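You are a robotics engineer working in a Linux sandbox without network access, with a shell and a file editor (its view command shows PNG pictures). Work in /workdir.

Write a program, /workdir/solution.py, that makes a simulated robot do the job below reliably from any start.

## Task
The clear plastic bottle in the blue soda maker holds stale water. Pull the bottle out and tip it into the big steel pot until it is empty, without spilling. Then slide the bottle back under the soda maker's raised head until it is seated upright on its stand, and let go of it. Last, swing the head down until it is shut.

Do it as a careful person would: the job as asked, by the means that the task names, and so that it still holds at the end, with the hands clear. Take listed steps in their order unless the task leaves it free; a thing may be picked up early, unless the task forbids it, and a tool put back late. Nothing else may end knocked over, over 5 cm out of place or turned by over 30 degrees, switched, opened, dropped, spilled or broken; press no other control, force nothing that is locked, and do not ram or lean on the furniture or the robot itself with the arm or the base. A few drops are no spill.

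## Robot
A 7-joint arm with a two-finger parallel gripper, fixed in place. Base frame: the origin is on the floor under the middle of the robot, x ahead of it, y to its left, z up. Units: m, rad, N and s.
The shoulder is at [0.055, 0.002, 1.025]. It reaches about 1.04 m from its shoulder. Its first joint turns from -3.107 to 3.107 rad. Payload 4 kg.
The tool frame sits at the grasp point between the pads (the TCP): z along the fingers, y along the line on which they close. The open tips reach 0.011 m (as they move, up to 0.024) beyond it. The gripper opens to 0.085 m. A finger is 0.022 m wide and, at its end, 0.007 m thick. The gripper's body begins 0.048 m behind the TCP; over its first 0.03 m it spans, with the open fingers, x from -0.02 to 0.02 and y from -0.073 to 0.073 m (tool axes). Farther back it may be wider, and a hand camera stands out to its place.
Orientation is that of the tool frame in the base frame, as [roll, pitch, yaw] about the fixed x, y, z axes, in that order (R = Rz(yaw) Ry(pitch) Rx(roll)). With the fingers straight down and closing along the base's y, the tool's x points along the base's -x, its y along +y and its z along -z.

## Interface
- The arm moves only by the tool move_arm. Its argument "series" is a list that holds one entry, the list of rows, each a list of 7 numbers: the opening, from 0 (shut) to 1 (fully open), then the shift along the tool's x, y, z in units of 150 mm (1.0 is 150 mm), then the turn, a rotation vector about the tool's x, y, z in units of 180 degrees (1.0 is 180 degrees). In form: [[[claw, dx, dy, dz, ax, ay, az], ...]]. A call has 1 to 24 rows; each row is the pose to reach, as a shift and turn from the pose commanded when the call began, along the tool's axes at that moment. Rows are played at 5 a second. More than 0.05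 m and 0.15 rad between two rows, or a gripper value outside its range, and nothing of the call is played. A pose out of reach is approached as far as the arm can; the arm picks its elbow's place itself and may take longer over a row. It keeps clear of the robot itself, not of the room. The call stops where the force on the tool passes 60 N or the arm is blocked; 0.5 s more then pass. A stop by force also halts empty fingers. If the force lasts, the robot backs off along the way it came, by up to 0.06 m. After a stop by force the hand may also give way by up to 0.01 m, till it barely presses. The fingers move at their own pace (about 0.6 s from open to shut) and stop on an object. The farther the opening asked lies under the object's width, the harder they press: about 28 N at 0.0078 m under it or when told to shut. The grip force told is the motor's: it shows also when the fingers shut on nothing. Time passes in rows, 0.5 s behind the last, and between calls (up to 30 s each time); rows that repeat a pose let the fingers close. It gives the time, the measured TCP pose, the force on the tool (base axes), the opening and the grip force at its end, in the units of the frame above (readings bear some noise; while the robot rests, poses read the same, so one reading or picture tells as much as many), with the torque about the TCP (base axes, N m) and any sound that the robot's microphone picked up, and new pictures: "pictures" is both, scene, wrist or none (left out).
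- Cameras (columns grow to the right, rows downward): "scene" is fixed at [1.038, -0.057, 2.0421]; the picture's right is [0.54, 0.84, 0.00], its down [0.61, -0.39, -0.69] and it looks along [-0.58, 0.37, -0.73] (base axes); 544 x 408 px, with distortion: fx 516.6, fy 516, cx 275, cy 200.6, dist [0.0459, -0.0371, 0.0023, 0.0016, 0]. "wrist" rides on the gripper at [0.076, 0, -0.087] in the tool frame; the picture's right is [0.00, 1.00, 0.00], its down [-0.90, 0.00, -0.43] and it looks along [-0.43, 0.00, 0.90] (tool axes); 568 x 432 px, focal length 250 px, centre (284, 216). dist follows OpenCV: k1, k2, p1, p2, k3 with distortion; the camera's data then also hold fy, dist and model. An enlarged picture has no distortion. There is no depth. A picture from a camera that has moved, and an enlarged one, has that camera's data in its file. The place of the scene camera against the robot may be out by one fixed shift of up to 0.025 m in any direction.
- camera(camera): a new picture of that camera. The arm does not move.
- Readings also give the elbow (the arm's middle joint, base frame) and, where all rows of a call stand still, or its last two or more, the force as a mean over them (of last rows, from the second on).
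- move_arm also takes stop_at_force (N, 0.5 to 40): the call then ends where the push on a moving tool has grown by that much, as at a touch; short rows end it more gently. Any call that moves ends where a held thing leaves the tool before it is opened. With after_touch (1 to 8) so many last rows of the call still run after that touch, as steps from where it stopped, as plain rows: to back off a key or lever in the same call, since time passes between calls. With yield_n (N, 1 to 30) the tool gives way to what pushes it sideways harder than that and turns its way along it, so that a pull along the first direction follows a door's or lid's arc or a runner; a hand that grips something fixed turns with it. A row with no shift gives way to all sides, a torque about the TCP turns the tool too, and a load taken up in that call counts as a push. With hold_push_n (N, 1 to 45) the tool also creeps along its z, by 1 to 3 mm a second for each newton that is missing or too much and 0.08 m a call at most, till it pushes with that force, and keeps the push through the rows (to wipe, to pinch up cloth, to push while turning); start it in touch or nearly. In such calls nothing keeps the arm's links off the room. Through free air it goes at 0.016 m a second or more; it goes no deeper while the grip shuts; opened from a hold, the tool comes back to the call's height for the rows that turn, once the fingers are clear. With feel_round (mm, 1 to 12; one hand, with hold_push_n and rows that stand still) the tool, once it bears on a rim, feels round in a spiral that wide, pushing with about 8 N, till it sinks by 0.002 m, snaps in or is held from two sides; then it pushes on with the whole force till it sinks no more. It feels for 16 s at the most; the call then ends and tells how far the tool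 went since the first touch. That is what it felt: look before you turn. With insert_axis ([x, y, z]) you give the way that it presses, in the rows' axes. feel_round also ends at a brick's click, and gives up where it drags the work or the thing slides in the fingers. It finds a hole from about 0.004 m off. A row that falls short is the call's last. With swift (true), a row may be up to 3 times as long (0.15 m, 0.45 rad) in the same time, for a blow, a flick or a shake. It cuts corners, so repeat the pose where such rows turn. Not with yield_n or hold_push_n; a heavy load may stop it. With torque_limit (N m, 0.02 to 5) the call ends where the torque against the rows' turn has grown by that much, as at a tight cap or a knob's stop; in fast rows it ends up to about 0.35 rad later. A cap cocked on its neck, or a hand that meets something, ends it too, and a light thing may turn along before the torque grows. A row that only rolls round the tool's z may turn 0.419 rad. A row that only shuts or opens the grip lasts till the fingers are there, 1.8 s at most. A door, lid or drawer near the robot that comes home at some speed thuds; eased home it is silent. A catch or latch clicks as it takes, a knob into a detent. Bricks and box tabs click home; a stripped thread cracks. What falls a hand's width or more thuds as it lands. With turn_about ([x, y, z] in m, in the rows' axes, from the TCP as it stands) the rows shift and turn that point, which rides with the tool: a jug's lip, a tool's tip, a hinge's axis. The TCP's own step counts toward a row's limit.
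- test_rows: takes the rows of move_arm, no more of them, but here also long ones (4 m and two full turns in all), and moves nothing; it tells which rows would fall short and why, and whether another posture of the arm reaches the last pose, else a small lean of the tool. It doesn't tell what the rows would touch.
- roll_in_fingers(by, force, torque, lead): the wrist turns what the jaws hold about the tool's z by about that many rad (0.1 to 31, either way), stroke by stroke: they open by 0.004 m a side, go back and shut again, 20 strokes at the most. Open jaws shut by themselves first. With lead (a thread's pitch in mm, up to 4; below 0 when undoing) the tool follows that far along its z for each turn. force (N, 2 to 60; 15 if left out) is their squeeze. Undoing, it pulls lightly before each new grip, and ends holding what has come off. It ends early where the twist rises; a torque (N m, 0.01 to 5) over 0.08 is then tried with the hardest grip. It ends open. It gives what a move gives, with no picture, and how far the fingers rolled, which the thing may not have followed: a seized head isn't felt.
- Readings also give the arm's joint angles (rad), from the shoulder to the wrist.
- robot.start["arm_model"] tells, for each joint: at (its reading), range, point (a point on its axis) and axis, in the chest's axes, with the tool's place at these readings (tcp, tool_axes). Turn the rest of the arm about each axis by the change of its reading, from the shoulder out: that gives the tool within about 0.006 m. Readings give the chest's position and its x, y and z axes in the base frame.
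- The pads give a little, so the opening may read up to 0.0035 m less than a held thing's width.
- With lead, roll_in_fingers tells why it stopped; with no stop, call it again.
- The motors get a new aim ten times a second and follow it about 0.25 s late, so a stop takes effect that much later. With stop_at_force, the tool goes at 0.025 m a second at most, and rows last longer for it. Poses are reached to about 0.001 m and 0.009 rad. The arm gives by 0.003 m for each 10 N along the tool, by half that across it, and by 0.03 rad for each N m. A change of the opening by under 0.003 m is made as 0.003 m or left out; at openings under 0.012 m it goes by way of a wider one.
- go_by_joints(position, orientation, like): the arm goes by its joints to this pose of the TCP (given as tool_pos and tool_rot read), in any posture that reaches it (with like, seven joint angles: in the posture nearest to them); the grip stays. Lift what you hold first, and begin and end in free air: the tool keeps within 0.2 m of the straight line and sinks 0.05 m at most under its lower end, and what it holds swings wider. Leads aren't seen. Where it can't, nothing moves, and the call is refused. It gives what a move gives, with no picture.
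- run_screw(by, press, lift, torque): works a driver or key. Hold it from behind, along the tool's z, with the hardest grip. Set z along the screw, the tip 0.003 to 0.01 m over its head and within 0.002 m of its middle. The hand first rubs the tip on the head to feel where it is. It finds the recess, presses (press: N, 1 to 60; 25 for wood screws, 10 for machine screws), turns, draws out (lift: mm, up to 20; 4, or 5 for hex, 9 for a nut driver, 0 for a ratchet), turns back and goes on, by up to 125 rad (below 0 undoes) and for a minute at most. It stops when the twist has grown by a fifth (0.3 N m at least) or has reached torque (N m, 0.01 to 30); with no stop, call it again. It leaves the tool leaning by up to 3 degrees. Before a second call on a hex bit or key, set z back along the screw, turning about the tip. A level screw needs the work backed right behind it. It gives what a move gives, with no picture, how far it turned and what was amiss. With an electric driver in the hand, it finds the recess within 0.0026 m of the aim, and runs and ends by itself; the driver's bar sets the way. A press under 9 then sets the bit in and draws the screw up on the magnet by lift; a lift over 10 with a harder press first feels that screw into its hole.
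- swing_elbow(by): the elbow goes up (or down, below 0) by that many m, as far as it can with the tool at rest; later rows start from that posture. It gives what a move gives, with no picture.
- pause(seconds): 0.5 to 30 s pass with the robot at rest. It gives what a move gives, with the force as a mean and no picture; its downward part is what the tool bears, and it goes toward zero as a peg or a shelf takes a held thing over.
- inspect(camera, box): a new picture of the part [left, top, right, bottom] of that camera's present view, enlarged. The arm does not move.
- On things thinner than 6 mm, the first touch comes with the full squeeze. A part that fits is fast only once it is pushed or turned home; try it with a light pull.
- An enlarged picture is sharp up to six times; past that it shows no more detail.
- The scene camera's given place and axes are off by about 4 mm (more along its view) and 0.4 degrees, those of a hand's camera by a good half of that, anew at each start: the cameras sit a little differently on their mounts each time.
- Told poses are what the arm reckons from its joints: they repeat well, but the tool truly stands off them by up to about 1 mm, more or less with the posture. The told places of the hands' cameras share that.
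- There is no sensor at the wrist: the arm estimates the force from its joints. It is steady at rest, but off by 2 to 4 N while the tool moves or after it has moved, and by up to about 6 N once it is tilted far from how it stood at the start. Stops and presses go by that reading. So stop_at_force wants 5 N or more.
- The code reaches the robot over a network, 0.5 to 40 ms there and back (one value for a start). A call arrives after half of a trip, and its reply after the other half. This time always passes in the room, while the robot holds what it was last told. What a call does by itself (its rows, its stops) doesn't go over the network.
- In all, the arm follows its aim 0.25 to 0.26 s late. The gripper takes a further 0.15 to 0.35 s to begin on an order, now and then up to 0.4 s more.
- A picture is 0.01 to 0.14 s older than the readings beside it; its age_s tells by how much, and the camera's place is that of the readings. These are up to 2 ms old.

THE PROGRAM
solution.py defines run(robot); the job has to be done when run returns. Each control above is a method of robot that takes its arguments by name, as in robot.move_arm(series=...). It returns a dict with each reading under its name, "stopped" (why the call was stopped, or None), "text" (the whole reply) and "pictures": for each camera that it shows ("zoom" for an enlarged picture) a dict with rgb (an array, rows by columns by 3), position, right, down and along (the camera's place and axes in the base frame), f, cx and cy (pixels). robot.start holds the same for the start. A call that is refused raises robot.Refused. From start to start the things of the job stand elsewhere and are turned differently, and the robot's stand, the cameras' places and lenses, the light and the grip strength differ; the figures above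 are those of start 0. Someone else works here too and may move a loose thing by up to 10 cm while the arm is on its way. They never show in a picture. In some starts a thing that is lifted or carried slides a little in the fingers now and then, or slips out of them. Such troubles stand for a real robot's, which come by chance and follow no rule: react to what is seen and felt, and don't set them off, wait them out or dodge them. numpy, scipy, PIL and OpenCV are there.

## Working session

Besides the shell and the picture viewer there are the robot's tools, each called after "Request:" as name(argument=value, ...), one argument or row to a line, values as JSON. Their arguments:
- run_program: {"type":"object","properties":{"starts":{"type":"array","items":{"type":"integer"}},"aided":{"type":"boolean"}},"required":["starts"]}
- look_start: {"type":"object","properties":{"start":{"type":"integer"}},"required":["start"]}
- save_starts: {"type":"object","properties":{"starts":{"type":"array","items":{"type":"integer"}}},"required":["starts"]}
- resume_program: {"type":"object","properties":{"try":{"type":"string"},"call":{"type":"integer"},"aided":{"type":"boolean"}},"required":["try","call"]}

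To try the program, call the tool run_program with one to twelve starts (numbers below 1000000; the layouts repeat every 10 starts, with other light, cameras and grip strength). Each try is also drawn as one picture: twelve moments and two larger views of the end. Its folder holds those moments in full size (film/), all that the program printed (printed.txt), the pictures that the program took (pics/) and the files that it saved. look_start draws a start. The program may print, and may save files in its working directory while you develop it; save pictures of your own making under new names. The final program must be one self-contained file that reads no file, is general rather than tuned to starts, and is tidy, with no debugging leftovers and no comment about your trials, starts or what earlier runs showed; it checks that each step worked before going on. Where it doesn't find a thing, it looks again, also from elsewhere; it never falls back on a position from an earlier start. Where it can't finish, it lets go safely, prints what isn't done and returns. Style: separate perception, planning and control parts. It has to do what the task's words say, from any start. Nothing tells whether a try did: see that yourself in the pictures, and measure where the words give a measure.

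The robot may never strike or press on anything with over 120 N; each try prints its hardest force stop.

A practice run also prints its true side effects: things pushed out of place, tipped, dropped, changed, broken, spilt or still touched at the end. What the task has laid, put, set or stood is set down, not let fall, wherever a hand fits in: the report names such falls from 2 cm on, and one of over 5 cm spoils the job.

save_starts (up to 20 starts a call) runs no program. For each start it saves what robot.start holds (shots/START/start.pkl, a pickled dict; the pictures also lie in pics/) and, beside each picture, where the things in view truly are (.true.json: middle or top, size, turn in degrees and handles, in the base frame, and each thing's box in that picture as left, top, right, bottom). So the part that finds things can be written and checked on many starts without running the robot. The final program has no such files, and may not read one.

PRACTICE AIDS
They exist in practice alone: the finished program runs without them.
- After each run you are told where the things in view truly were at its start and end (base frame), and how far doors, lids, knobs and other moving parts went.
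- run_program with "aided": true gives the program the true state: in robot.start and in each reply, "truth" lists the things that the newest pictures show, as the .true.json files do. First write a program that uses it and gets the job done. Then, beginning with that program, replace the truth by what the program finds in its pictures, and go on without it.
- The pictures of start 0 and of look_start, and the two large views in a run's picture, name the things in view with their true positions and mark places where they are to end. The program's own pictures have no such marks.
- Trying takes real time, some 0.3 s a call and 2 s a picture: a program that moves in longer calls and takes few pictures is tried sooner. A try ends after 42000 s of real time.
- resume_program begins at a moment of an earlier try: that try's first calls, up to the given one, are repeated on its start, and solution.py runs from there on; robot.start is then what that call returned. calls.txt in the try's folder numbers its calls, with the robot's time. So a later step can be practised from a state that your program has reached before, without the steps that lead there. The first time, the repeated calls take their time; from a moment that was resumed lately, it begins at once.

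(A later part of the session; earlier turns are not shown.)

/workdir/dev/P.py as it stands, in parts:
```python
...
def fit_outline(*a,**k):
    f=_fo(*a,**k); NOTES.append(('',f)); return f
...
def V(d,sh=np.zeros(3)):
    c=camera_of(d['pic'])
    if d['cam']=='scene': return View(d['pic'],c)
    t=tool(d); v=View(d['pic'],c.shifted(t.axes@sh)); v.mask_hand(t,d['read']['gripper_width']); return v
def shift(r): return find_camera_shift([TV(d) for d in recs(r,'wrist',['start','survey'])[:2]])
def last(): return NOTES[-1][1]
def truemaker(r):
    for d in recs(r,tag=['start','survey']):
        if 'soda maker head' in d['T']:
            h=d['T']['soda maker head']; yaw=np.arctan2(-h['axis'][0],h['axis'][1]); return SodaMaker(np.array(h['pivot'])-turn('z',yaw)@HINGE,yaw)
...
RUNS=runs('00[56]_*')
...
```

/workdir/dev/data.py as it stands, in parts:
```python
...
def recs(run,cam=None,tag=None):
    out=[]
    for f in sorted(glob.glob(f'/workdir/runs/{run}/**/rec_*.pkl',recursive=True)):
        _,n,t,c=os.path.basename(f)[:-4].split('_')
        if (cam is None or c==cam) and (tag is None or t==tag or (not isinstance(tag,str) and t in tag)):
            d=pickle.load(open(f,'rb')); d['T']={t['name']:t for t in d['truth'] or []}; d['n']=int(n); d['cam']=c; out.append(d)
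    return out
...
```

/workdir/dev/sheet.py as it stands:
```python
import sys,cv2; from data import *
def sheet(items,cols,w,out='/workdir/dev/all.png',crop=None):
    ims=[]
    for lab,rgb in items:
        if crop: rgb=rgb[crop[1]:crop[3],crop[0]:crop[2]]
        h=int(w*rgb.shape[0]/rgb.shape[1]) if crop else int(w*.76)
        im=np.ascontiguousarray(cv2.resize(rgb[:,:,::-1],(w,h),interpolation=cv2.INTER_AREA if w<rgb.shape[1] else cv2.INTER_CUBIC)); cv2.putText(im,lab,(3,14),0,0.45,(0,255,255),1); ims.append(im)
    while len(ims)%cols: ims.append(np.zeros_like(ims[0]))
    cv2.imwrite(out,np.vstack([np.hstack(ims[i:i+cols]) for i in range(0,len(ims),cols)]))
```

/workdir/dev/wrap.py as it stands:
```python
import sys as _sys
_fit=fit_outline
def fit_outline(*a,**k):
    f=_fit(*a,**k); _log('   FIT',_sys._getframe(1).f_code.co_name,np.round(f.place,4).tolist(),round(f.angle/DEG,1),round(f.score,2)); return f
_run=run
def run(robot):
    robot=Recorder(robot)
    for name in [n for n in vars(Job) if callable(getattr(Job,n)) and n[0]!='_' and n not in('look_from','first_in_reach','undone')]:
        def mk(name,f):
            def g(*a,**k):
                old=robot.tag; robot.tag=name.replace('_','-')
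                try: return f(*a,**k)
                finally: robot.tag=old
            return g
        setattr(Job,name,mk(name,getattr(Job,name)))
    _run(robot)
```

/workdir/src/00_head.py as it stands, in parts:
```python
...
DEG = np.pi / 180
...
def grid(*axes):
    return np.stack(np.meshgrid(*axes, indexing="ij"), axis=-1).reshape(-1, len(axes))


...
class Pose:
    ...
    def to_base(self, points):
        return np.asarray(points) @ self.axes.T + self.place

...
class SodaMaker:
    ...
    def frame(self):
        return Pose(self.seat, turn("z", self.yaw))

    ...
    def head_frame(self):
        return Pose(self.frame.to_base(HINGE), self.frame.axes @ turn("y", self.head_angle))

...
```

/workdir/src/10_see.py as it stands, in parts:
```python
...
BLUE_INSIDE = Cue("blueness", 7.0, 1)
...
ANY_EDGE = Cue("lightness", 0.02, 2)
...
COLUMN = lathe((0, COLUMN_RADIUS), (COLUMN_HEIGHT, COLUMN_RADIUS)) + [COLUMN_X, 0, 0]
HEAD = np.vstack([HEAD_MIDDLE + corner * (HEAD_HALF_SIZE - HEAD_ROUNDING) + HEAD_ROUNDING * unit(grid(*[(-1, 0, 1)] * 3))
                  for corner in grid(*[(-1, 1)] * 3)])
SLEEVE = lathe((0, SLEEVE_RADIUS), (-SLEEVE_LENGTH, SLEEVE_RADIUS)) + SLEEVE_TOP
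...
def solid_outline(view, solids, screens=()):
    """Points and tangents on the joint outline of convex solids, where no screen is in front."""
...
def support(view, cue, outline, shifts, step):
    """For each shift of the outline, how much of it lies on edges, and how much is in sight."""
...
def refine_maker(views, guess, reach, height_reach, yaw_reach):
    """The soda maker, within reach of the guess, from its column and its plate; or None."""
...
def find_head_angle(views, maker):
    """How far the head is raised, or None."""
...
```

View /workdir/runs/007_start10/film.png

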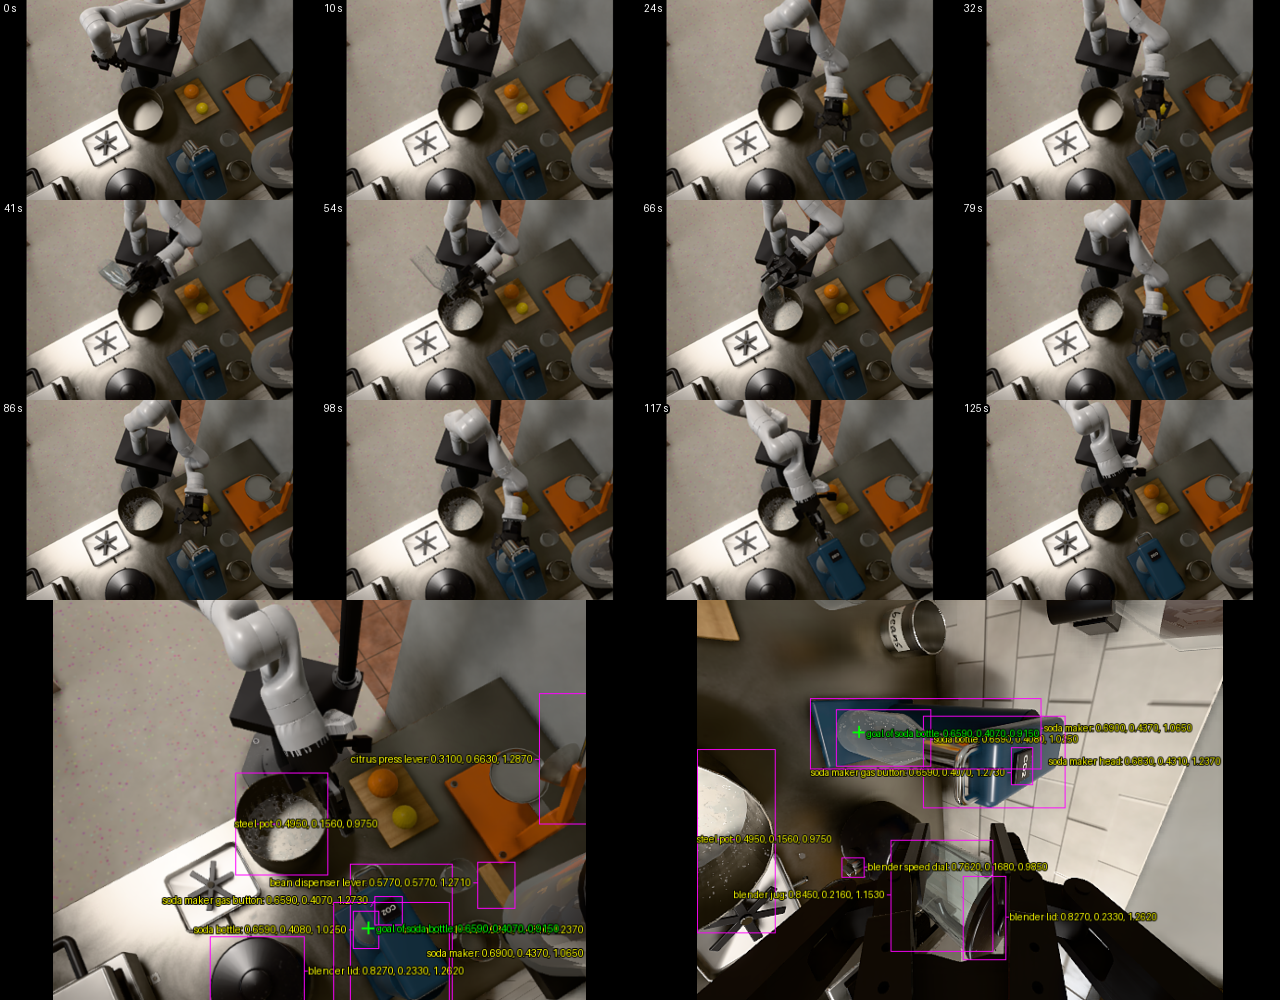

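```bash
cd /workdir/dev; cat > t_head.py <<'EOF'
from P import *
r='007_start10'; sh=np.array([.001,-.001,-.0015]); d=recs(r,'wrist','head-angle')[-1]; v=V(d,sh)
m=SodaMaker(np.array([0.6597,0.4041,0.9156]),44.2*DEG)
k=refine_maker([v],m,.009,0,3*DEG); print(k.seat*1e3,k.yaw/DEG,last().score)
def prof(v,m,cue,solids):
    o=[]
    for a in range(-8,12,2):
        fr=replace(m,head_angle=a*DEG).head_frame; s=support(v,cue,solid_outline(v,[fr.to_base(x) for x in solids]),grid(*[(-.002,0,.002)]*2,[0]),.001); o.append((s[0]/s[1]).max()*100)
    return np.array(o)
for mm in (m,k):
    print(prof(v,mm,ANY_EDGE,[HEAD,SLEEVE])); print(prof(v,mm,BLUE_INSIDE,[HEAD]))
rs=np.random.RandomState(0); A=[]
for r in RUNS:
    m=truemaker(r); sh=shift(r); v=V(recs(r,'wrist','shut')[0],sh)
    for j in range(2):
        mm=replace(m,seat=m.seat+rs.randn(3)*[.002,.002,.001],yaw=m.yaw+rs.randn()*.012); a=find_head_angle([v],mm)
        k=refine_maker([v],mm,.009,0,3*DEG); b=find_head_angle([v],k)
        def trace(view, seat, angle): return solid_outline(view,[SodaMaker(seat, mm.yaw, angle).head_frame.to_base(HEAD)],[mm.frame.to_base(COLUMN)])
        f=fit_outline(trace,BLUE_INSIDE,[v],mm.seat,(.002,.002,0),.001,a,10*DEG,DEG/2)
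        def trace(view, seat, angle):
            fr=SodaMaker(seat, mm.yaw, angle).head_frame; return solid_outline(view,[fr.to_base(HEAD),fr.to_base(SLEEVE)])
        g=fit_outline(trace,ANY_EDGE,[v],mm.seat,(.005,.005,0),.001,25*DEG,32*DEG,DEG/2)
        A.append([a/DEG,b/DEG,f.angle/DEG,g.angle/DEG])
print(np.array(A).T)
EOF
python t_head.py
```

```text
[656.3 406.3 915.6] 43.877711240238916 0.41320066312579196
[56.4 59.  57.9 59.9 54.9 34.5 24.2 16.2 12.8  6. ]
[11.8 17.6 22.3 22.4 28.2 19.5 16.3 16.9 10.  18.3]
[54.3 57.1 56.9 60.9 62.  50.8 41.7 33.  26.8 19.2]
[ 5.2  9.7 17.7 21.  29.6 26.3 16.4 16.1 10.9 15. ]
[[ 0.  -1.5 -1.  -2.  -2.8 -0.5 -3.5  0.   0.7  0.  -1.5 -1.2 -0.2 -1.5  1.   1.2  1.  -2.  -5.5 -0.5  1.   0.  -0.5 -1.   1.  -3.8  1.2 -0.8  1.2 -1.7 -1.7  0.5  0.7  1.   1.   1.   0.3  1.  -3.8
   0.3]
 [ 0.7  0.7 -1.7 -3.   0.5  0.7 -1.5  0.7  0.7  0.7  1.2 -0.8  1.   1.  -1.2  0.7 -0.5 -1.7  0.5  1.   0.5  0.7 -1.2 -1.5 -0.3 -0.3  1.  -1.5  1.   0.5 -1.7  0.7  1.   1.   1.   1.   1.  -0.5 -0.7
   1. ]
 [ 0.5  0.5  0.8  1.   0.5  1.   0.2  0.8  0.5  0.3  0.8  1.3  1.3  0.5  0.7  1.5  1.5  1.3  0.3  0.7  1.   0.5  1.3  0.5  0.5 -0.   0.7  0.   1.   0.8  0.3  0.7  0.2  0.7  0.2  1.2  0.8  1.  -0.
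   0.3]
 [ 0.   1.  -4.  -2.   0.5  0.5  0.7 -2.  -1.7  0.7  0.5  0.7  0.7  0.7  1.   1.2 -0.5 -1.  -0.3  0.7  1.   0.5 -2.5 -2.5 -0.5  1.2  0.7 -1.5  0.7  0.7 -1.7 -1.7  0.7  0.7  1.  -1.   0.5 -1.   0.7
   1. ]]
```

```bash
cd /workdir; ls; ls src dev runs; wc -l src/*.py; cat src/00_head.py; cat dev/build.sh
```

```text
dev
pics
runs
shots
solution.py
src
start0
dev:
P.py
all.png
all2.png
build.sh
data.py
e1.py
e2.py
e3.py
e4.py
lib.py
mock.py
mont.py
overlay.py
plan1.py
rec.py
sheet.py
short.py
slip.py
t_all.py
t_c.py
t_cal.py
t_cam.py
t_fit.py
t_head.py
t_mouth.py
t_plan.py
t_pot.py
t_water.py
tools.py
wrap.py

runs:
002_start9
003_start9
004_start9
005_start0
005_start1
005_start19
005_start2
005_start3
005_start4
005_start5
005_start6
005_start7
005_start8
006_start10
006_start11
006_start12
006_start13
006_start14
006_start15
006_start16
006_start17
006_start18
006_start2
007_start10
007_start18
007_start21
007_start22

src:
00_head.py
10_see.py
20_plan.py
30_hand.py
40_job.py
  124 src/00_head.py
  279 src/10_see.py
  228 src/20_plan.py
   67 src/30_hand.py
  269 src/40_job.py
  967 total
"""Empty the soda maker's bottle into the steel pot, seat it again and shut the head.

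The bottle's body is as wide as the gripper opens, so it is held by its neck with a
level hand and tipped by rolling the wrist: its weight then bears on the pads' faces
and not on their friction.
"""
import contextlib
import itertools
from dataclasses import dataclass, replace

import cv2
import numpy as np
from scipy.spatial.transform import Rotation

# ======================================================================================
# Shapes of the things, and geometry helpers
# ======================================================================================

DEG = np.pi / 180
UP = np.array([0.0, 0.0, 1.0])

# The soda maker's frame: origin in the middle of the bottle's stand, x toward the column.
PLATE_X, PLATE_HALF_WIDTH, PLATE_THICKNESS = (-0.069, 0.152), 0.059, 0.015
COLUMN_X, COLUMN_RADIUS, COLUMN_HEIGHT = 0.1035, 0.048, 0.315
HINGE = np.array([0.13, 0.0, 0.33])
HEAD_RAISED = 50 * DEG
# The head's parts, from the hinge, when it is shut.
HEAD_MIDDLE, HEAD_HALF_SIZE, HEAD_ROUNDING = np.array([-0.084, 0.0, 0.005]), np.array([0.0955, 0.038, 0.018]), 0.0075
SLEEVE_TOP, SLEEVE_RADIUS, SLEEVE_LENGTH = np.array([-0.13, 0.0, -0.015]), 0.023, 0.093
HANDLE, HANDLE_THICKNESS = np.array([-0.2076, 0.0, 0.005]), 0.012

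BOTTLE_HEIGHT, BODY_HEIGHT, NECK_LENGTH = 0.22, 0.14, 0.025
BODY_RADIUS, NECK_RADIUS = 0.042, 0.02
GRIP_HEIGHT = BOTTLE_HEIGHT - 0.012
POT_RADIUS, POT_HEIGHT = 0.1, 0.15


def turn(axis, angle):
    return Rotation.from_euler(axis, angle).as_matrix()


def unit(vectors):
    return vectors / np.maximum(np.linalg.norm(vectors, axis=-1, keepdims=True), 1e-9)


def heading(angle):
    """The level unit vector(s) at this angle from the x axis."""
    return np.stack([np.cos(angle), np.sin(angle), np.zeros_like(angle)], axis=-1)


def ring(count):
    return heading(np.arange(count) * 2 * np.pi / count)


def grid(*axes):
    return np.stack(np.meshgrid(*axes, indexing="ij"), axis=-1).reshape(-1, len(axes))


@dataclass(frozen=True)
class Pose:
    place: np.ndarray
    axes: np.ndarray

    def to_base(self, points):
        return np.asarray(points) @ self.axes.T + self.place

    def to_local(self, points):
        return (np.asarray(points) - self.place) @ self.axes

    def shifted(self, shift):
        return Pose(self.place + shift, self.axes)

    def backed(self, distance):
        return self.shifted(-distance * self.axes[:, 2])

    def turn_to(self, other):
        return Rotation.from_matrix(self.axes.T @ other.axes).as_rotvec()

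    def toward(self, other, part):
        swing = Rotation.from_rotvec(part * self.turn_to(other)).as_matrix()
        return Pose(self.place + part * (other.place - self.place), self.axes @ swing)


def tool_pose_of(reading):
    return Pose(np.array(reading["tool_pos"]), turn("xyz", reading["tool_rot"]))


@dataclass(frozen=True)
class SodaMaker:
    seat: np.ndarray
    yaw: float
    head_angle: float = HEAD_RAISED

    @property
    def frame(self):
        return Pose(self.seat, turn("z", self.yaw))

    @property
    def head_frame(self):
        return Pose(self.frame.to_base(HINGE), self.frame.axes @ turn("y", self.head_angle))

    def ground_below(self, point):
        """The point of the plate, or else of the counter, that lies under this one."""
        x, y, _ = self.frame.to_local(point)
        on_plate = PLATE_X[0] < x < PLATE_X[1] and abs(y) < PLATE_HALF_WIDTH
        return self.frame.to_base([x, y, 0 if on_plate else -PLATE_THICKNESS])


@dataclass(frozen=True)
class Slip:
    """The held bottle's mouth has gone down and toward the fingertips; its foot has swung toward them."""
    down: float = 0.0
    ahead: float = 0.0
    pivot: float = 0.0

    @property
    def is_harmless(self):
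        return self.down < 0.005 and abs(self.ahead) < 0.008 and abs(self.pivot) < 8 * DEG


class Trouble(Exception):
    """A step could not be done."""


#!/bin/sh
cd /workdir
if [ "$1" = final ]; then cat src/[0-9]*.py > solution.py; else cat src/[0-9]*.py dev/rec.py dev/wrap.py > solution.py; fi
python -m pyflakes solution.py 2>/dev/null; wc solution.py
```

```bash
cd /workdir; cat src/10_see.py
```

```text
# ======================================================================================
# Perception: the outlines of the known shapes are laid over the edges in the pictures
# ======================================================================================

@dataclass(frozen=True)
class Cue:
    """What marks an outline: a rise toward its inside (symmetry 1), or any edge (symmetry 2)."""
    image: str
    faint: float
    symmetry: int


BLUE_INSIDE = Cue("blueness", 7.0, 1)
LIGHT_INSIDE = Cue("lightness", 0.025, 1)
ANY_EDGE = Cue("lightness", 0.02, 2)


class View:
    """A picture and its camera; `visible` masks out what the hand hides."""

    def __init__(self, picture, camera):
        rgb = cv2.GaussianBlur(picture["rgb"].astype(np.float32), (0, 0), 0.8)
        colours = rgb[::4, ::4].reshape(-1, 3) + 1
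        lit = colours[colours[:, 1] >= np.percentile(colours[:, 1], 70)]
        red, green, blue = cv2.split(rgb / np.median(lit / lit[:, 1:2], axis=0))
        self.lightness = np.log((red + green + blue) / 3 + 25)
        self.blueness = blue - red
        self.is_blue = (blue > 1.4 * red + 8) & (blue > 1.1 * green)
        self.visible = np.ones(red.shape, bool)
        self.camera, self.focal = camera, picture["f"]
        self.centre = np.array([picture["cx"], picture["cy"]]) - 0.5
        self._edges = {}

    def project(self, points):
        local = self.camera.to_local(points)
        return self.centre + self.focal * local[..., :2] / np.maximum(local[..., 2:], 1e-2)

    def rays(self, pixels):
        return unit(np.insert((pixels - self.centre) / self.focal, 2, 1, axis=-1) @ self.camera.axes.T)

    def mask_hand(self, tool, width):
        eye = tool.to_local(self.camera.place)
        rays = self.rays(np.dstack(np.indices(self.visible.shape)[::-1])) @ tool.axes
        crossing = eye + rays * eye[0] / np.maximum(-rays[..., :1], 1e-6)
        aside, ahead = np.abs(crossing[..., 1]) - width / 2, crossing[..., 2]
        self.visible = ahead > np.select([aside < -0.006, aside < 0.018], [-0.03, 0.03], -0.005)

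    def edges(self, cue, blur):
        """At each pixel the direction of the cue's edge, fading where it is faint, and the visibility."""
        if (cue, blur) not in self._edges:
            down, right = np.gradient(getattr(self, cue.image))
            field = ((right + 1j * down) / np.sqrt(right**2 + down**2 + cue.faint**2)) ** cue.symmetry
            layers = np.dstack([field.real, field.imag, np.ones_like(right)]) * self.visible[..., None]
            self._edges[cue, blur] = cv2.GaussianBlur(layers, (0, 0), blur)
        return self._edges[cue, blur]


def camera_of(picture):
    return Pose(np.array(picture["position"]), np.column_stack([picture[name] for name in ("right", "down", "along")]))


def lathe(*profile):
    """Corners of an upright round solid, from (height, radius) pairs."""
    return np.vstack([height * UP + radius * ring(32) for height, radius in profile])


PLATE = grid(PLATE_X, (-PLATE_HALF_WIDTH, PLATE_HALF_WIDTH), (-PLATE_THICKNESS, 0))
COLUMN = lathe((0, COLUMN_RADIUS), (COLUMN_HEIGHT, COLUMN_RADIUS)) + [COLUMN_X, 0, 0]
HEAD = np.vstack([HEAD_MIDDLE + corner * (HEAD_HALF_SIZE - HEAD_ROUNDING) + HEAD_ROUNDING * unit(grid(*[(-1, 0, 1)] * 3))
                  for corner in grid(*[(-1, 1)] * 3)])
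SLEEVE = lathe((0, SLEEVE_RADIUS), (-SLEEVE_LENGTH, SLEEVE_RADIUS)) + SLEEVE_TOP
BODY = lathe((0, BODY_RADIUS), (BODY_HEIGHT, BODY_RADIUS), (BOTTLE_HEIGHT - NECK_LENGTH, NECK_RADIUS))
NECK = lathe((BOTTLE_HEIGHT - NECK_LENGTH, NECK_RADIUS), (BOTTLE_HEIGHT, NECK_RADIUS))
FINGER_EDGES = [grid([0.0098], (0.0446 * side, 0.0498 * side), (-0.0257, 0.009)) for side in (-1, 1)]


def spread_round(corners, pixels, count=120):
    """Points spread evenly round a closed polygon in the picture, and their tangents."""
    lengths = np.minimum(np.linalg.norm(np.roll(pixels, -1, axis=0) - pixels, axis=1), 600)
    marks = np.interp((np.arange(count) + 0.5) / count * lengths.sum(),
                      np.cumsum([0, *lengths]), np.arange(len(corners) + 1))
    index = marks.astype(int) % len(corners)
    sides = (np.roll(corners, -1, axis=0) - corners)[index]
    return np.stack([corners[index] + (marks - index)[:, None] * sides, unit(sides)])


def solid_outline(view, solids, screens=()):
    """Points and tangents on the joint outline of convex solids, where no screen is in front."""
    hulls = [solid[cv2.convexHull(view.project(solid).astype(np.float32), returnPoints=False)[:, 0]]
             for solid in (*solids, *screens)]
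    polygons = [view.project(hull) for hull in hulls]
    pieces = []
    for hull, polygon in zip(hulls[:len(solids)], polygons):
        piece = spread_round(hull, polygon)
        for other in polygons:
            if other is not polygon:
                sides = unit(np.roll(other, -1, axis=0) - other)
                offsets = view.project(piece[0])[:, None] - other
                depth = (sides[:, 0] * offsets[..., 1] - sides[:, 1] * offsets[..., 0]).min(axis=1)
                piece = piece[:, depth < -1]
        pieces.append(piece)
    return np.concatenate(pieces, axis=1)


def rim_outline(frame, radius):
    spokes = ring(120) @ frame.axes.T
    return np.stack([frame.place + radius * spokes, np.cross(frame.axes[:, 2], spokes)])


def support(view, cue, outline, shifts, step):
    """For each shift of the outline, how much of it lies on edges, and how much is in sight."""
    points, tangents = outline
    along = unit(view.project(points + 1e-4 * tangents) - view.project(points))
    inward = (1j * (along[:, 0] + 1j * along[:, 1])) ** cue.symmetry
    pixel_step = step * view.focal / np.linalg.norm(points - view.camera.place, axis=1).mean()
    edges = view.edges(cue, 2.0 ** np.round(np.log2(max(0.5, 0.35 * pixel_step))))
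    found = cv2.remap(edges, view.project(points + shifts[:, None]).astype(np.float32), None, cv2.INTER_LINEAR)
    return np.stack([found[..., 0] @ inward.real + found[..., 1] @ inward.imag, found[..., 2].sum(axis=1)])


@dataclass(frozen=True)
class Fit:
    place: np.ndarray
    angle: float
    score: float


def fit_outline(trace, cue, views, place, reach, step, angle=0.0, angle_reach=0.0, angle_step=1.0):
    """The place and angle within reach at which `trace(view, place, angle)` fits best, coarse to fine."""
    def steps(span, size):
        return np.linspace(-span, span, 2 * int(np.ceil(span / size - 1e-6)) + 1)

    while True:
        shifts, angles = grid(*[steps(span, step) for span in reach]), angle + steps(angle_reach, angle_step)
        sums = np.zeros((2, len(angles), len(shifts)))
        for (index, trial), view in itertools.product(enumerate(angles), views):
            outline = trace(view, place, trial)
            if outline.size:
                sums[:, index] += support(view, cue, outline, shifts, step)
        scores = sums[0] / (sums[1] + 12)
        best = np.unravel_index(scores.argmax(), scores.shape)
        angle, place = float(angles[best[0]]), place + shifts[best[1]]
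        if step < 0.0006:
            return Fit(place, angle, float(scores[best]))
        reach, angle_reach = np.minimum(reach, 1.5 * step), min(angle_reach, angle_step)
        step, angle_step = step / 2, angle_step / 2


def find_camera_shift(tool_views):
    """How far the wrist camera sits off its told place, from the light edges of the open fingers."""
    fit = fit_outline(lambda view, place, _: solid_outline(view, [edge + place for edge in FINGER_EDGES]),
                      LIGHT_INSIDE, tool_views, np.zeros(3), (0.008, 0.007, 0.011), 0.001)
    return -fit.place if fit.score > 0.55 else np.zeros(3)


def ray_to_blue(view):
    """The ray through the middle of the largest blue patch, or None."""
    patches = cv2.morphologyEx(view.is_blue.astype(np.uint8), cv2.MORPH_OPEN, np.ones((3, 3)))
    count, _, sizes, middles = cv2.connectedComponentsWithStats(cv2.dilate(patches, np.ones((7, 7))))
    areas = sizes[1:, cv2.CC_STAT_AREA]
    return view.rays(middles[1 + areas.argmax()]) if count > 1 and areas.max() > 300 else None


def find_blue_place(views, height):
    """Where the lines of sight to the blue patches meet, or else pass this height; None without any."""
    leaning = 0.01 * np.outer(UP, UP) + 1e-6 * np.eye(3)
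    weights, weighted = [leaning], [leaning @ (height * UP)]
    for view in views:
        ray = ray_to_blue(view)
        if ray is not None:
            weights.append(np.eye(3) - np.outer(ray, ray))
            weighted.append(weights[-1] @ view.camera.place)
    return np.linalg.solve(sum(weights), sum(weighted)) if len(weights) > 1 else None


def refine_maker(views, guess, reach, height_reach, yaw_reach):
    """The soda maker, within reach of the guess, from its column and its plate; or None."""
    def trace(view, seat, yaw):
        frame = SodaMaker(seat, yaw).frame
        return solid_outline(view, [frame.to_base(PLATE), frame.to_base(COLUMN)], [BODY + seat])

    step = min(reach / 3, 0.015)
    fit = fit_outline(trace, BLUE_INSIDE, views, guess.seat, (reach, reach, height_reach), step,
                      guess.yaw, yaw_reach, 15 * step)
    return SodaMaker(fit.place, fit.angle) if fit.score > 0.27 else None


def find_maker(scene, wrist, facing):
    """The soda maker to about two centimetres, given a point that it roughly faces; or None."""
    middle = find_blue_place([scene, wrist], facing[2])
    if middle is None:
        return None
    yaw = np.arctan2(middle[1] - facing[1], middle[0] - facing[0])
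    guess = SodaMaker(middle - 0.7 * COLUMN_X * heading(yaw) - 0.6 * COLUMN_HEIGHT * UP, yaw)
    rough = refine_maker([scene, wrist], guess, 0.11, 0.11, 50 * DEG)
    return rough and refine_maker([wrist], rough, 0.03, 0.08, 10 * DEG)


def find_pot(views, near, reach):
    """The middle of the pot's rim, level with `near` and within reach of it, or None."""
    fit = fit_outline(lambda view, place, _: rim_outline(Pose(place, np.eye(3)), POT_RADIUS - 0.001),
                      ANY_EDGE, views, near, (reach, reach, 0), 0.004)
    return fit.place if fit.score > 0.57 else None


def find_bottle(views, near, reach, height_reach):
    """The foot of the standing bottle, within reach of `near`, or None."""
    fit = fit_outline(lambda view, foot, _: solid_outline(view, [BODY + foot, NECK + foot]),
                      LIGHT_INSIDE, views, near, (reach, reach, height_reach), max(0.004, reach / 20))
    return fit.place if fit.score > 0.52 else None


def find_water(views, foot):
    """How high the water stands in the bottle, from the far edge of its surface; 0 if there is none."""
    def trace(view, place, _):
        points, tangents = rim_outline(Pose(place, np.eye(3)), BODY_RADIUS - 0.0015)
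        away = unit((place - view.camera.place) * [1, 1, 0])
        return np.stack([points, -tangents])[:, (points - place) @ away > 0.3 * BODY_RADIUS]

    fit = fit_outline(trace, LIGHT_INSIDE, views, foot + BODY_HEIGHT / 2 * UP, (0, 0, BODY_HEIGHT / 2 - 0.008), 0.001)
    return fit.place[2] - foot[2] if fit.score > 0.38 else 0.0


def find_slip(tool_view):
    """How the held bottle has moved in the fingers, from the ring of its mouth."""
    def trace(view, place, pivot):
        return rim_outline(Pose(place, turn("y", np.pi / 2 + pivot)), NECK_RADIUS - 0.0005)

    mouth = np.array([BOTTLE_HEIGHT - GRIP_HEIGHT - 0.001, 0, 0.001])
    kept = fit_outline(trace, ANY_EDGE, [tool_view], mouth, (0.002, 0.001, 0.003), 0.001, -DEG, 3 * DEG, 1.5 * DEG)
    moved = fit_outline(trace, ANY_EDGE, [tool_view], np.zeros(3), (0.016, 0, 0.016), 0.001, 0.0, 24 * DEG, 2 * DEG)
    if moved.score < max(kept.score + 0.06, 0.4):
        return Slip()
    return Slip(mouth[0] - moved.place[0], moved.place[2] - mouth[2], moved.angle)


def find_head_angle(views, maker):
    """How far the head is raised, or None."""
    def trace(view, seat, angle):
        frame = SodaMaker(seat, maker.yaw, angle).head_frame
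        return solid_outline(view, [frame.to_base(HEAD), frame.to_base(SLEEVE)])

    fit = fit_outline(trace, ANY_EDGE, views, maker.seat, (0.001, 0.001, 0), 0.001, 25 * DEG, 32 * DEG, DEG / 2)
    return fit.angle if fit.score > 0.3 else None


class Eyes:
    """Takes the pictures."""

    def __init__(self, robot):
        self.robot = robot
        tool, camera = tool_pose_of(robot.start), camera_of(robot.start["pictures"]["wrist"])
        self.mount = Pose(tool.to_local(camera.place), tool.axes.T @ camera.axes)
        self.shift = np.zeros(3)

    def _picture(self, camera):
        return self.robot.camera(camera=camera)["pictures"][camera]

    def calibrate(self):
        pictures = [self.robot.start["pictures"]["wrist"], self._picture("wrist")]
        self.shift = find_camera_shift([View(picture, self.mount) for picture in pictures])

    def scene(self):
        picture = self._picture("scene")
        return View(picture, camera_of(picture))

    def wrist(self, opening):
        picture = self._picture("wrist")
        camera = camera_of(picture)
        tool_axes = camera.axes @ self.mount.axes.T
        view = View(picture, camera.shifted(tool_axes @ self.shift))
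        view.mask_hand(Pose(camera.place - tool_axes @ self.mount.place, tool_axes), opening)
        return view

    def in_hand(self):
        """The wrist camera's view, with its camera placed in the tool frame."""
        return View(self._picture("wrist"), self.mount.shifted(self.shift))
```

```bash
cd /workdir; cat src/20_plan.py src/30_hand.py
```

```text
# ======================================================================================
# Planning
# ======================================================================================

HOVER, RISE = 0.018, 0.03             # of the foot over the stand, and further as it is pulled out
OVER_RIM = 0.04                       # of the foot over the pot, while it is carried
TILT_DRAINED, TILT_LAST = 120 * DEG, 140 * DEG
POUR_HEIGHT = 0.11                    # of the TCP over the rim: the rolled hand needs this room
STREAM_THROW = 0.035                  # the water lands about this far ahead of the TCP

# Balls (x, y, z, radius) in the tool frame that cover the hand and the held bottle.
HAND_BALLS = np.array(
    [[x, side * y, z, r] for side in (-1, 1) for x, y, z, r in
     [(0, 0.035, 0.005, 0.02), (0, 0.045, -0.035, 0.022), (0, 0.048, -0.068, 0.027),
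      (0.055, 0.028, -0.155, 0.024)]]
    + [[0.08, 0, -0.098, 0.027], [-0.045, 0, -0.09, 0.03], [0, 0, -0.085, 0.043],
       [0, 0, -0.13, 0.047], [0, 0, -0.18, 0.048], [0, 0, -0.24, 0.052], [0, 0, -0.31, 0.055]])
BOTTLE_BALLS = np.array(
    [[-0.04, 0, 0, 0.033]] + [[-x, 0, 0, 0.044] for x in (0.075, 0.105, 0.135, 0.165)]
    + [[-GRIP_HEIGHT + 0.008, 0.033 * y, 0.033 * z, 0.013] for y, z, _ in ring(8)])


def hand_pose(place, yaw, pitch=0.0, roll=0.0):
    """Fingers along `yaw`, dipped by `pitch`; at no roll the camera is on top."""
    level = np.array([[0.0, 0.0, 1.0], [0.0, -1.0, 0.0], [1.0, 0.0, 0.0]])
    return Pose(np.asarray(place, float), turn("z", yaw) @ turn("y", pitch) @ level @ turn("z", roll))


def between(start, waypoints, step, turn_step):
    """Poses along the straight legs through the waypoints, at most a step apart."""
    poses = []
    for a, b in zip([start, *waypoints], waypoints):
        length = max(np.linalg.norm(b.place - a.place) / step, np.linalg.norm(a.turn_to(b)) / turn_step)
        count = max(1, int(np.ceil(length)))
        poses += [a.toward(b, (k + 1) / count) for k in range(count)]
    return poses


def gap_of(excess):
    """Signed distance to a solid, from how far points exceed each of its bounds."""
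    return np.linalg.norm(np.maximum(excess, 0), axis=-1) + np.minimum(excess.max(axis=-1), 0)


def cylinder_gap(points, top, radius, length):
    offset = points - top
    return gap_of(np.stack([np.linalg.norm(offset[..., :2], axis=-1) - radius,
                            np.abs(offset[..., 2] + length / 2) - length / 2], axis=-1))


def clearance(poses, balls, maker, pot):
    """The least gap between the balls, carried through the poses, and the soda maker or the pot."""
    points = np.array([pose.to_base(balls[:, :3]) for pose in poses])
    at_head = maker.head_frame.to_local(points)
    column_top = maker.frame.to_base([COLUMN_X, 0, COLUMN_HEIGHT])
    gaps = [cylinder_gap(points, pot, POT_RADIUS, POT_HEIGHT),
            cylinder_gap(points, column_top, COLUMN_RADIUS - 0.015, COLUMN_HEIGHT),
            cylinder_gap(at_head, SLEEVE_TOP, SLEEVE_RADIUS, SLEEVE_LENGTH),
            gap_of(np.abs(at_head - HEAD_MIDDLE) - HEAD_HALF_SIZE),
            gap_of(np.abs(at_head - HANDLE) - [0.01, 0.035, 0.01])]
    return float((np.min(gaps, axis=0) - balls[:, 3]).min())


class ArmModel:
    """Closed-form joint angles of the arm with its elbow straight up."""

    def __init__(self, start):
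        model = start["arm_model"]
        shoulder, elbow, wrist = np.array(model["point"])[[1, 3, 5]]
        self.shoulder = shoulder @ np.array(start["chest axes"]) + start["chest position"]
        self.upper = np.linalg.norm(elbow - shoulder)
        self.fore = np.linalg.norm(wrist - elbow)
        self.hand = np.linalg.norm(model["tcp"] - wrist)
        self.low, self.high = np.array(model["range"]).T

    def bearing(self, point):
        return float(np.arctan2(point[1] - self.shoulder[1], point[0] - self.shoulder[0]))

    def joints(self, pose):
        wrist = pose.backed(self.hand).place
        reach = np.linalg.norm(wrist - self.shoulder)
        bend = np.arccos(np.clip((reach**2 - self.upper**2 - self.fore**2) / (2 * self.upper * self.fore), -1, 1))
        lean = (np.arccos((wrist[2] - self.shoulder[2]) / reach)
                - np.arctan2(self.fore * np.sin(bend), self.upper + self.fore * np.cos(bend)))
        swing = self.bearing(wrist)
        rest = (turn("z", swing) @ turn("y", lean + bend)).T @ pose.axes
        return np.array([swing, lean, 0.0, bend, -np.arctan2(rest[1, 2], rest[0, 2]),
                         np.arccos(np.clip(rest[2, 2], -1, 1)), np.arctan2(rest[2, 1], rest[2, 0])])

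    def ease(self, poses):
        """How far (rad) the joints stay from their limits and from a straight wrist."""
        angles = np.unwrap([self.joints(pose) for pose in poses], axis=0)
        return float(min((angles - self.low).min(), (self.high - angles).min(), angles[:, 5].min()))


def raised_pose(arm, pose):
    """The same hand, drawn up and in, above the things on the counter."""
    return Pose(arm.shoulder + 0.3 * heading(arm.bearing(pose.place)) + 0.22 * UP, pose.axes)


def survey_pose(arm, bearing):
    """High and close to the robot, looking down on the counter."""
    return hand_pose(arm.shoulder + 0.33 * heading(bearing) + 0.3 * UP, bearing, 45 * DEG)


def look_pose(foot, yaw):
    """Looking down at a bottle from a hand's length away."""
    return hand_pose(foot - 0.15 * heading(yaw) + 0.32 * UP, yaw, 35 * DEG)


@dataclass(frozen=True)
class Fetch:
    """A way to a bottle standing at `foot`, and out with it; backward it sets a bottle there."""
    foot: np.ndarray
    yaw: float
    pull: np.ndarray
    carry_z: float

    @property
    def grip(self):
        return hand_pose(self.foot + GRIP_HEIGHT * UP, self.yaw)

    @property
    def ready(self):
        return self.grip.backed(0.085).shifted(0.01 * UP)

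    @property
    def way_in(self):
        return [look_pose(self.foot, self.yaw), self.ready]

    def landing(self, slip):
        """The grip that puts the foot in its place although the bottle has slipped; gravity undoes part of a pivot."""
        return self.grip.backed(slip.ahead + GRIP_HEIGHT * np.sin(0.5 * slip.pivot))

    @property
    def way_out(self):
        hover = self.grip.shifted(HOVER * UP)
        out = hover.shifted(self.pull + RISE * UP)
        return [hover, out, out.shifted((self.carry_z - out.place[2]) * UP)]


@dataclass(frozen=True)
class Pour:
    """Tipping the bottle over the pot; its foot stays above the rim at every tilt."""
    pot: np.ndarray
    yaw: float
    pitch: float

    def at(self, tilt):
        upright = np.cos(tilt) * np.cos(self.pitch)
        foot_drop = GRIP_HEIGHT * upright + BODY_RADIUS * np.sqrt(1 - upright**2)
        height = max(POUR_HEIGHT - 0.07 * np.sin(self.pitch), foot_drop + OVER_RIM)
        place = self.pot - STREAM_THROW * heading(self.yaw + np.pi / 2) + height * UP
        return hand_pose(place, self.yaw, self.pitch, -tilt)

    def sweep(self, first, last):
        count = int(np.ceil(abs(last - first) / (20 * DEG))) + 1
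        return [self.at(tilt) for tilt in np.linspace(first, last, count)]


def dry_tilt(water_height):
    """A tilt some ten degrees short of the one at which this much water starts to run."""
    return (86 - 190 * water_height) * DEG


def tilt_of(pose):
    return float(np.arccos(np.clip(pose.axes[2, 0], -1, 1)))


def ranked(rated):
    """The options that clear the things, best first, from (option, clearance, ease, cost)."""
    merits = [(min(gap, 0.03) / 0.03 + min(ease, 0.35) / 0.35 - cost, option)
              for option, gap, ease, cost in rated if gap > 0.004 and ease > -0.25]
    return [option for _, option in sorted(merits, key=lambda merit: -merit[0])]


def plan_fetches(arm, maker, pot, foot, onward=()):
    rated = []
    pulls = [(-0.06, 0.07), (-0.09, 0.04), (-0.03, 0.09), (-0.11, 0.0), (-0.07, -0.06), (-0.03, 0.0)]
    for slant, (rank, pull) in itertools.product(np.arange(-45, 26, 5) * DEG, enumerate(pulls)):
        fetch = Fetch(foot, maker.yaw + slant, maker.frame.axes @ [*pull, 0], pot[2] + GRIP_HEIGHT + OVER_RIM)
        empty = between(fetch.way_in[0], [*fetch.way_in, fetch.grip], 0.04, 0.3)
        laden = between(fetch.grip, [*fetch.way_out, *onward], 0.03, 0.3)
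        gap = min(clearance(empty + laden, HAND_BALLS, maker, pot), clearance(laden, BOTTLE_BALLS, maker, pot))
        rated.append((fetch, gap, arm.ease(empty + laden), 0.4 * abs(slant + 25 * DEG) + 0.03 * rank))
    return ranked(rated)


def plan_pours(arm, maker, pot, start):
    rated = []
    for slant, pitch in itertools.product(np.arange(-95, 21, 5) * DEG, np.arange(0, 22, 7) * DEG):
        pour = Pour(pot, maker.yaw + slant, pitch)
        poses = between(start, pour.sweep(0, TILT_LAST), 0.03, 0.4)
        gap = clearance(poses, np.vstack([HAND_BALLS, BOTTLE_BALLS]), maker, pot)
        rated.append((pour, gap, arm.ease(poses), 0.1 * abs(slant) + 8 * pitch))
    return ranked(rated)


@dataclass(frozen=True)
class Swing:
    """Holding the bar of the head's handle, which turns between the pads as the head swings."""
    maker: SodaMaker
    pitch: float
    roll: float

    def at(self, angle):
        bar = replace(self.maker, head_angle=angle).head_frame.to_base(HANDLE)
        pitch = self.pitch + 0.2 * (HEAD_RAISED - angle)
        return hand_pose(bar, self.maker.yaw, pitch, self.roll).backed(0.009)

    def arc(self, first, last):
        count = int(np.ceil(abs(last - first) / (5 * DEG))) + 1
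        return [self.at(angle) for angle in np.linspace(first, last, count)]

    def ready(self, angle):
        return self.at(angle).backed(0.07)


def plan_swings(arm, maker, pot, start):
    rated = []
    for pitch, roll in itertools.product(np.arange(10, 46, 5) * DEG, (-np.pi / 2, np.pi / 2)):
        swing = Swing(maker, pitch, roll)
        approach = between(start, [swing.ready(maker.head_angle)], 0.03, 0.3)
        poses = approach + swing.arc(maker.head_angle, 0) + [swing.ready(0)]
        rated.append((swing, clearance(approach, HAND_BALLS, maker, pot), arm.ease(poses),
                      abs(pitch - 28 * DEG) + 0.01 * roll))
    return ranked(rated)


# ======================================================================================
# Control
# ======================================================================================

class Hand:
    """Moves the tool through poses given in the base frame."""
    MAX_ROWS, SHIFT_UNIT, FULL_OPENING = 24, 0.15, 0.085

    def __init__(self, robot):
        self.robot = robot
        self.reading = robot.start
        self.opening = self.FULL_OPENING

    @property
    def pose(self):
        return tool_pose_of(self.reading)

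    @property
    def width(self):
        return self.reading["gripper_width"]

    def holds(self, thickness):
        return self.opening == 0 and abs(self.width - thickness) < 0.007

    def _series(self, poses):
        here = self.pose
        return [[[self.opening / self.FULL_OPENING, *(here.to_local(pose.place) / self.SHIFT_UNIT).tolist(),
                  *(here.turn_to(pose) / np.pi).tolist()] for pose in poses]]

    def can_follow(self, waypoints):
        return "every row is in reach" in self.robot.test_rows(series=self._series(waypoints))["text"]

    def try_move(self, waypoints, step=0.03, turn_step=0.1, **options):
        """Goes through the waypoints, by at most a step in each row; returns why it was stopped, or None."""
        poses = between(self.pose, waypoints, step, turn_step)
        for first in range(0, len(poses), self.MAX_ROWS):
            self.reading = self.robot.move_arm(series=self._series(poses[first:first + self.MAX_ROWS]), **options)
            if self.reading["stopped"]:
                return self.reading["stopped"]
        return None

    def move(self, waypoints, step=0.03, turn_step=0.1):
        stopped = self.try_move(waypoints, step, turn_step)
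        if stopped:
            raise Trouble(f"the arm was stopped ({stopped})")
        aim = waypoints[-1]
        if np.linalg.norm(aim.place - self.pose.place) > 0.012 or np.linalg.norm(self.pose.turn_to(aim)) > 0.1:
            raise Trouble("the arm fell short of its aim")

    def move_by_joints(self, pose, like):
        angles = Rotation.from_matrix(pose.axes).as_euler("xyz")
        try:
            self.reading = self.robot.go_by_joints(position=pose.place.tolist(), orientation=angles.tolist(),
                                                   like=like.tolist())
        except self.robot.Refused:
            self.move([pose])
        if self.reading["stopped"]:
            raise Trouble(f"the arm was stopped ({self.reading['stopped']})")

    def open_to(self, opening):
        self.opening = opening
        self.reading = self.robot.move_arm(series=self._series([self.pose] * 2))

    def wait(self, seconds):
        self.reading = self.robot.pause(seconds=seconds)
```

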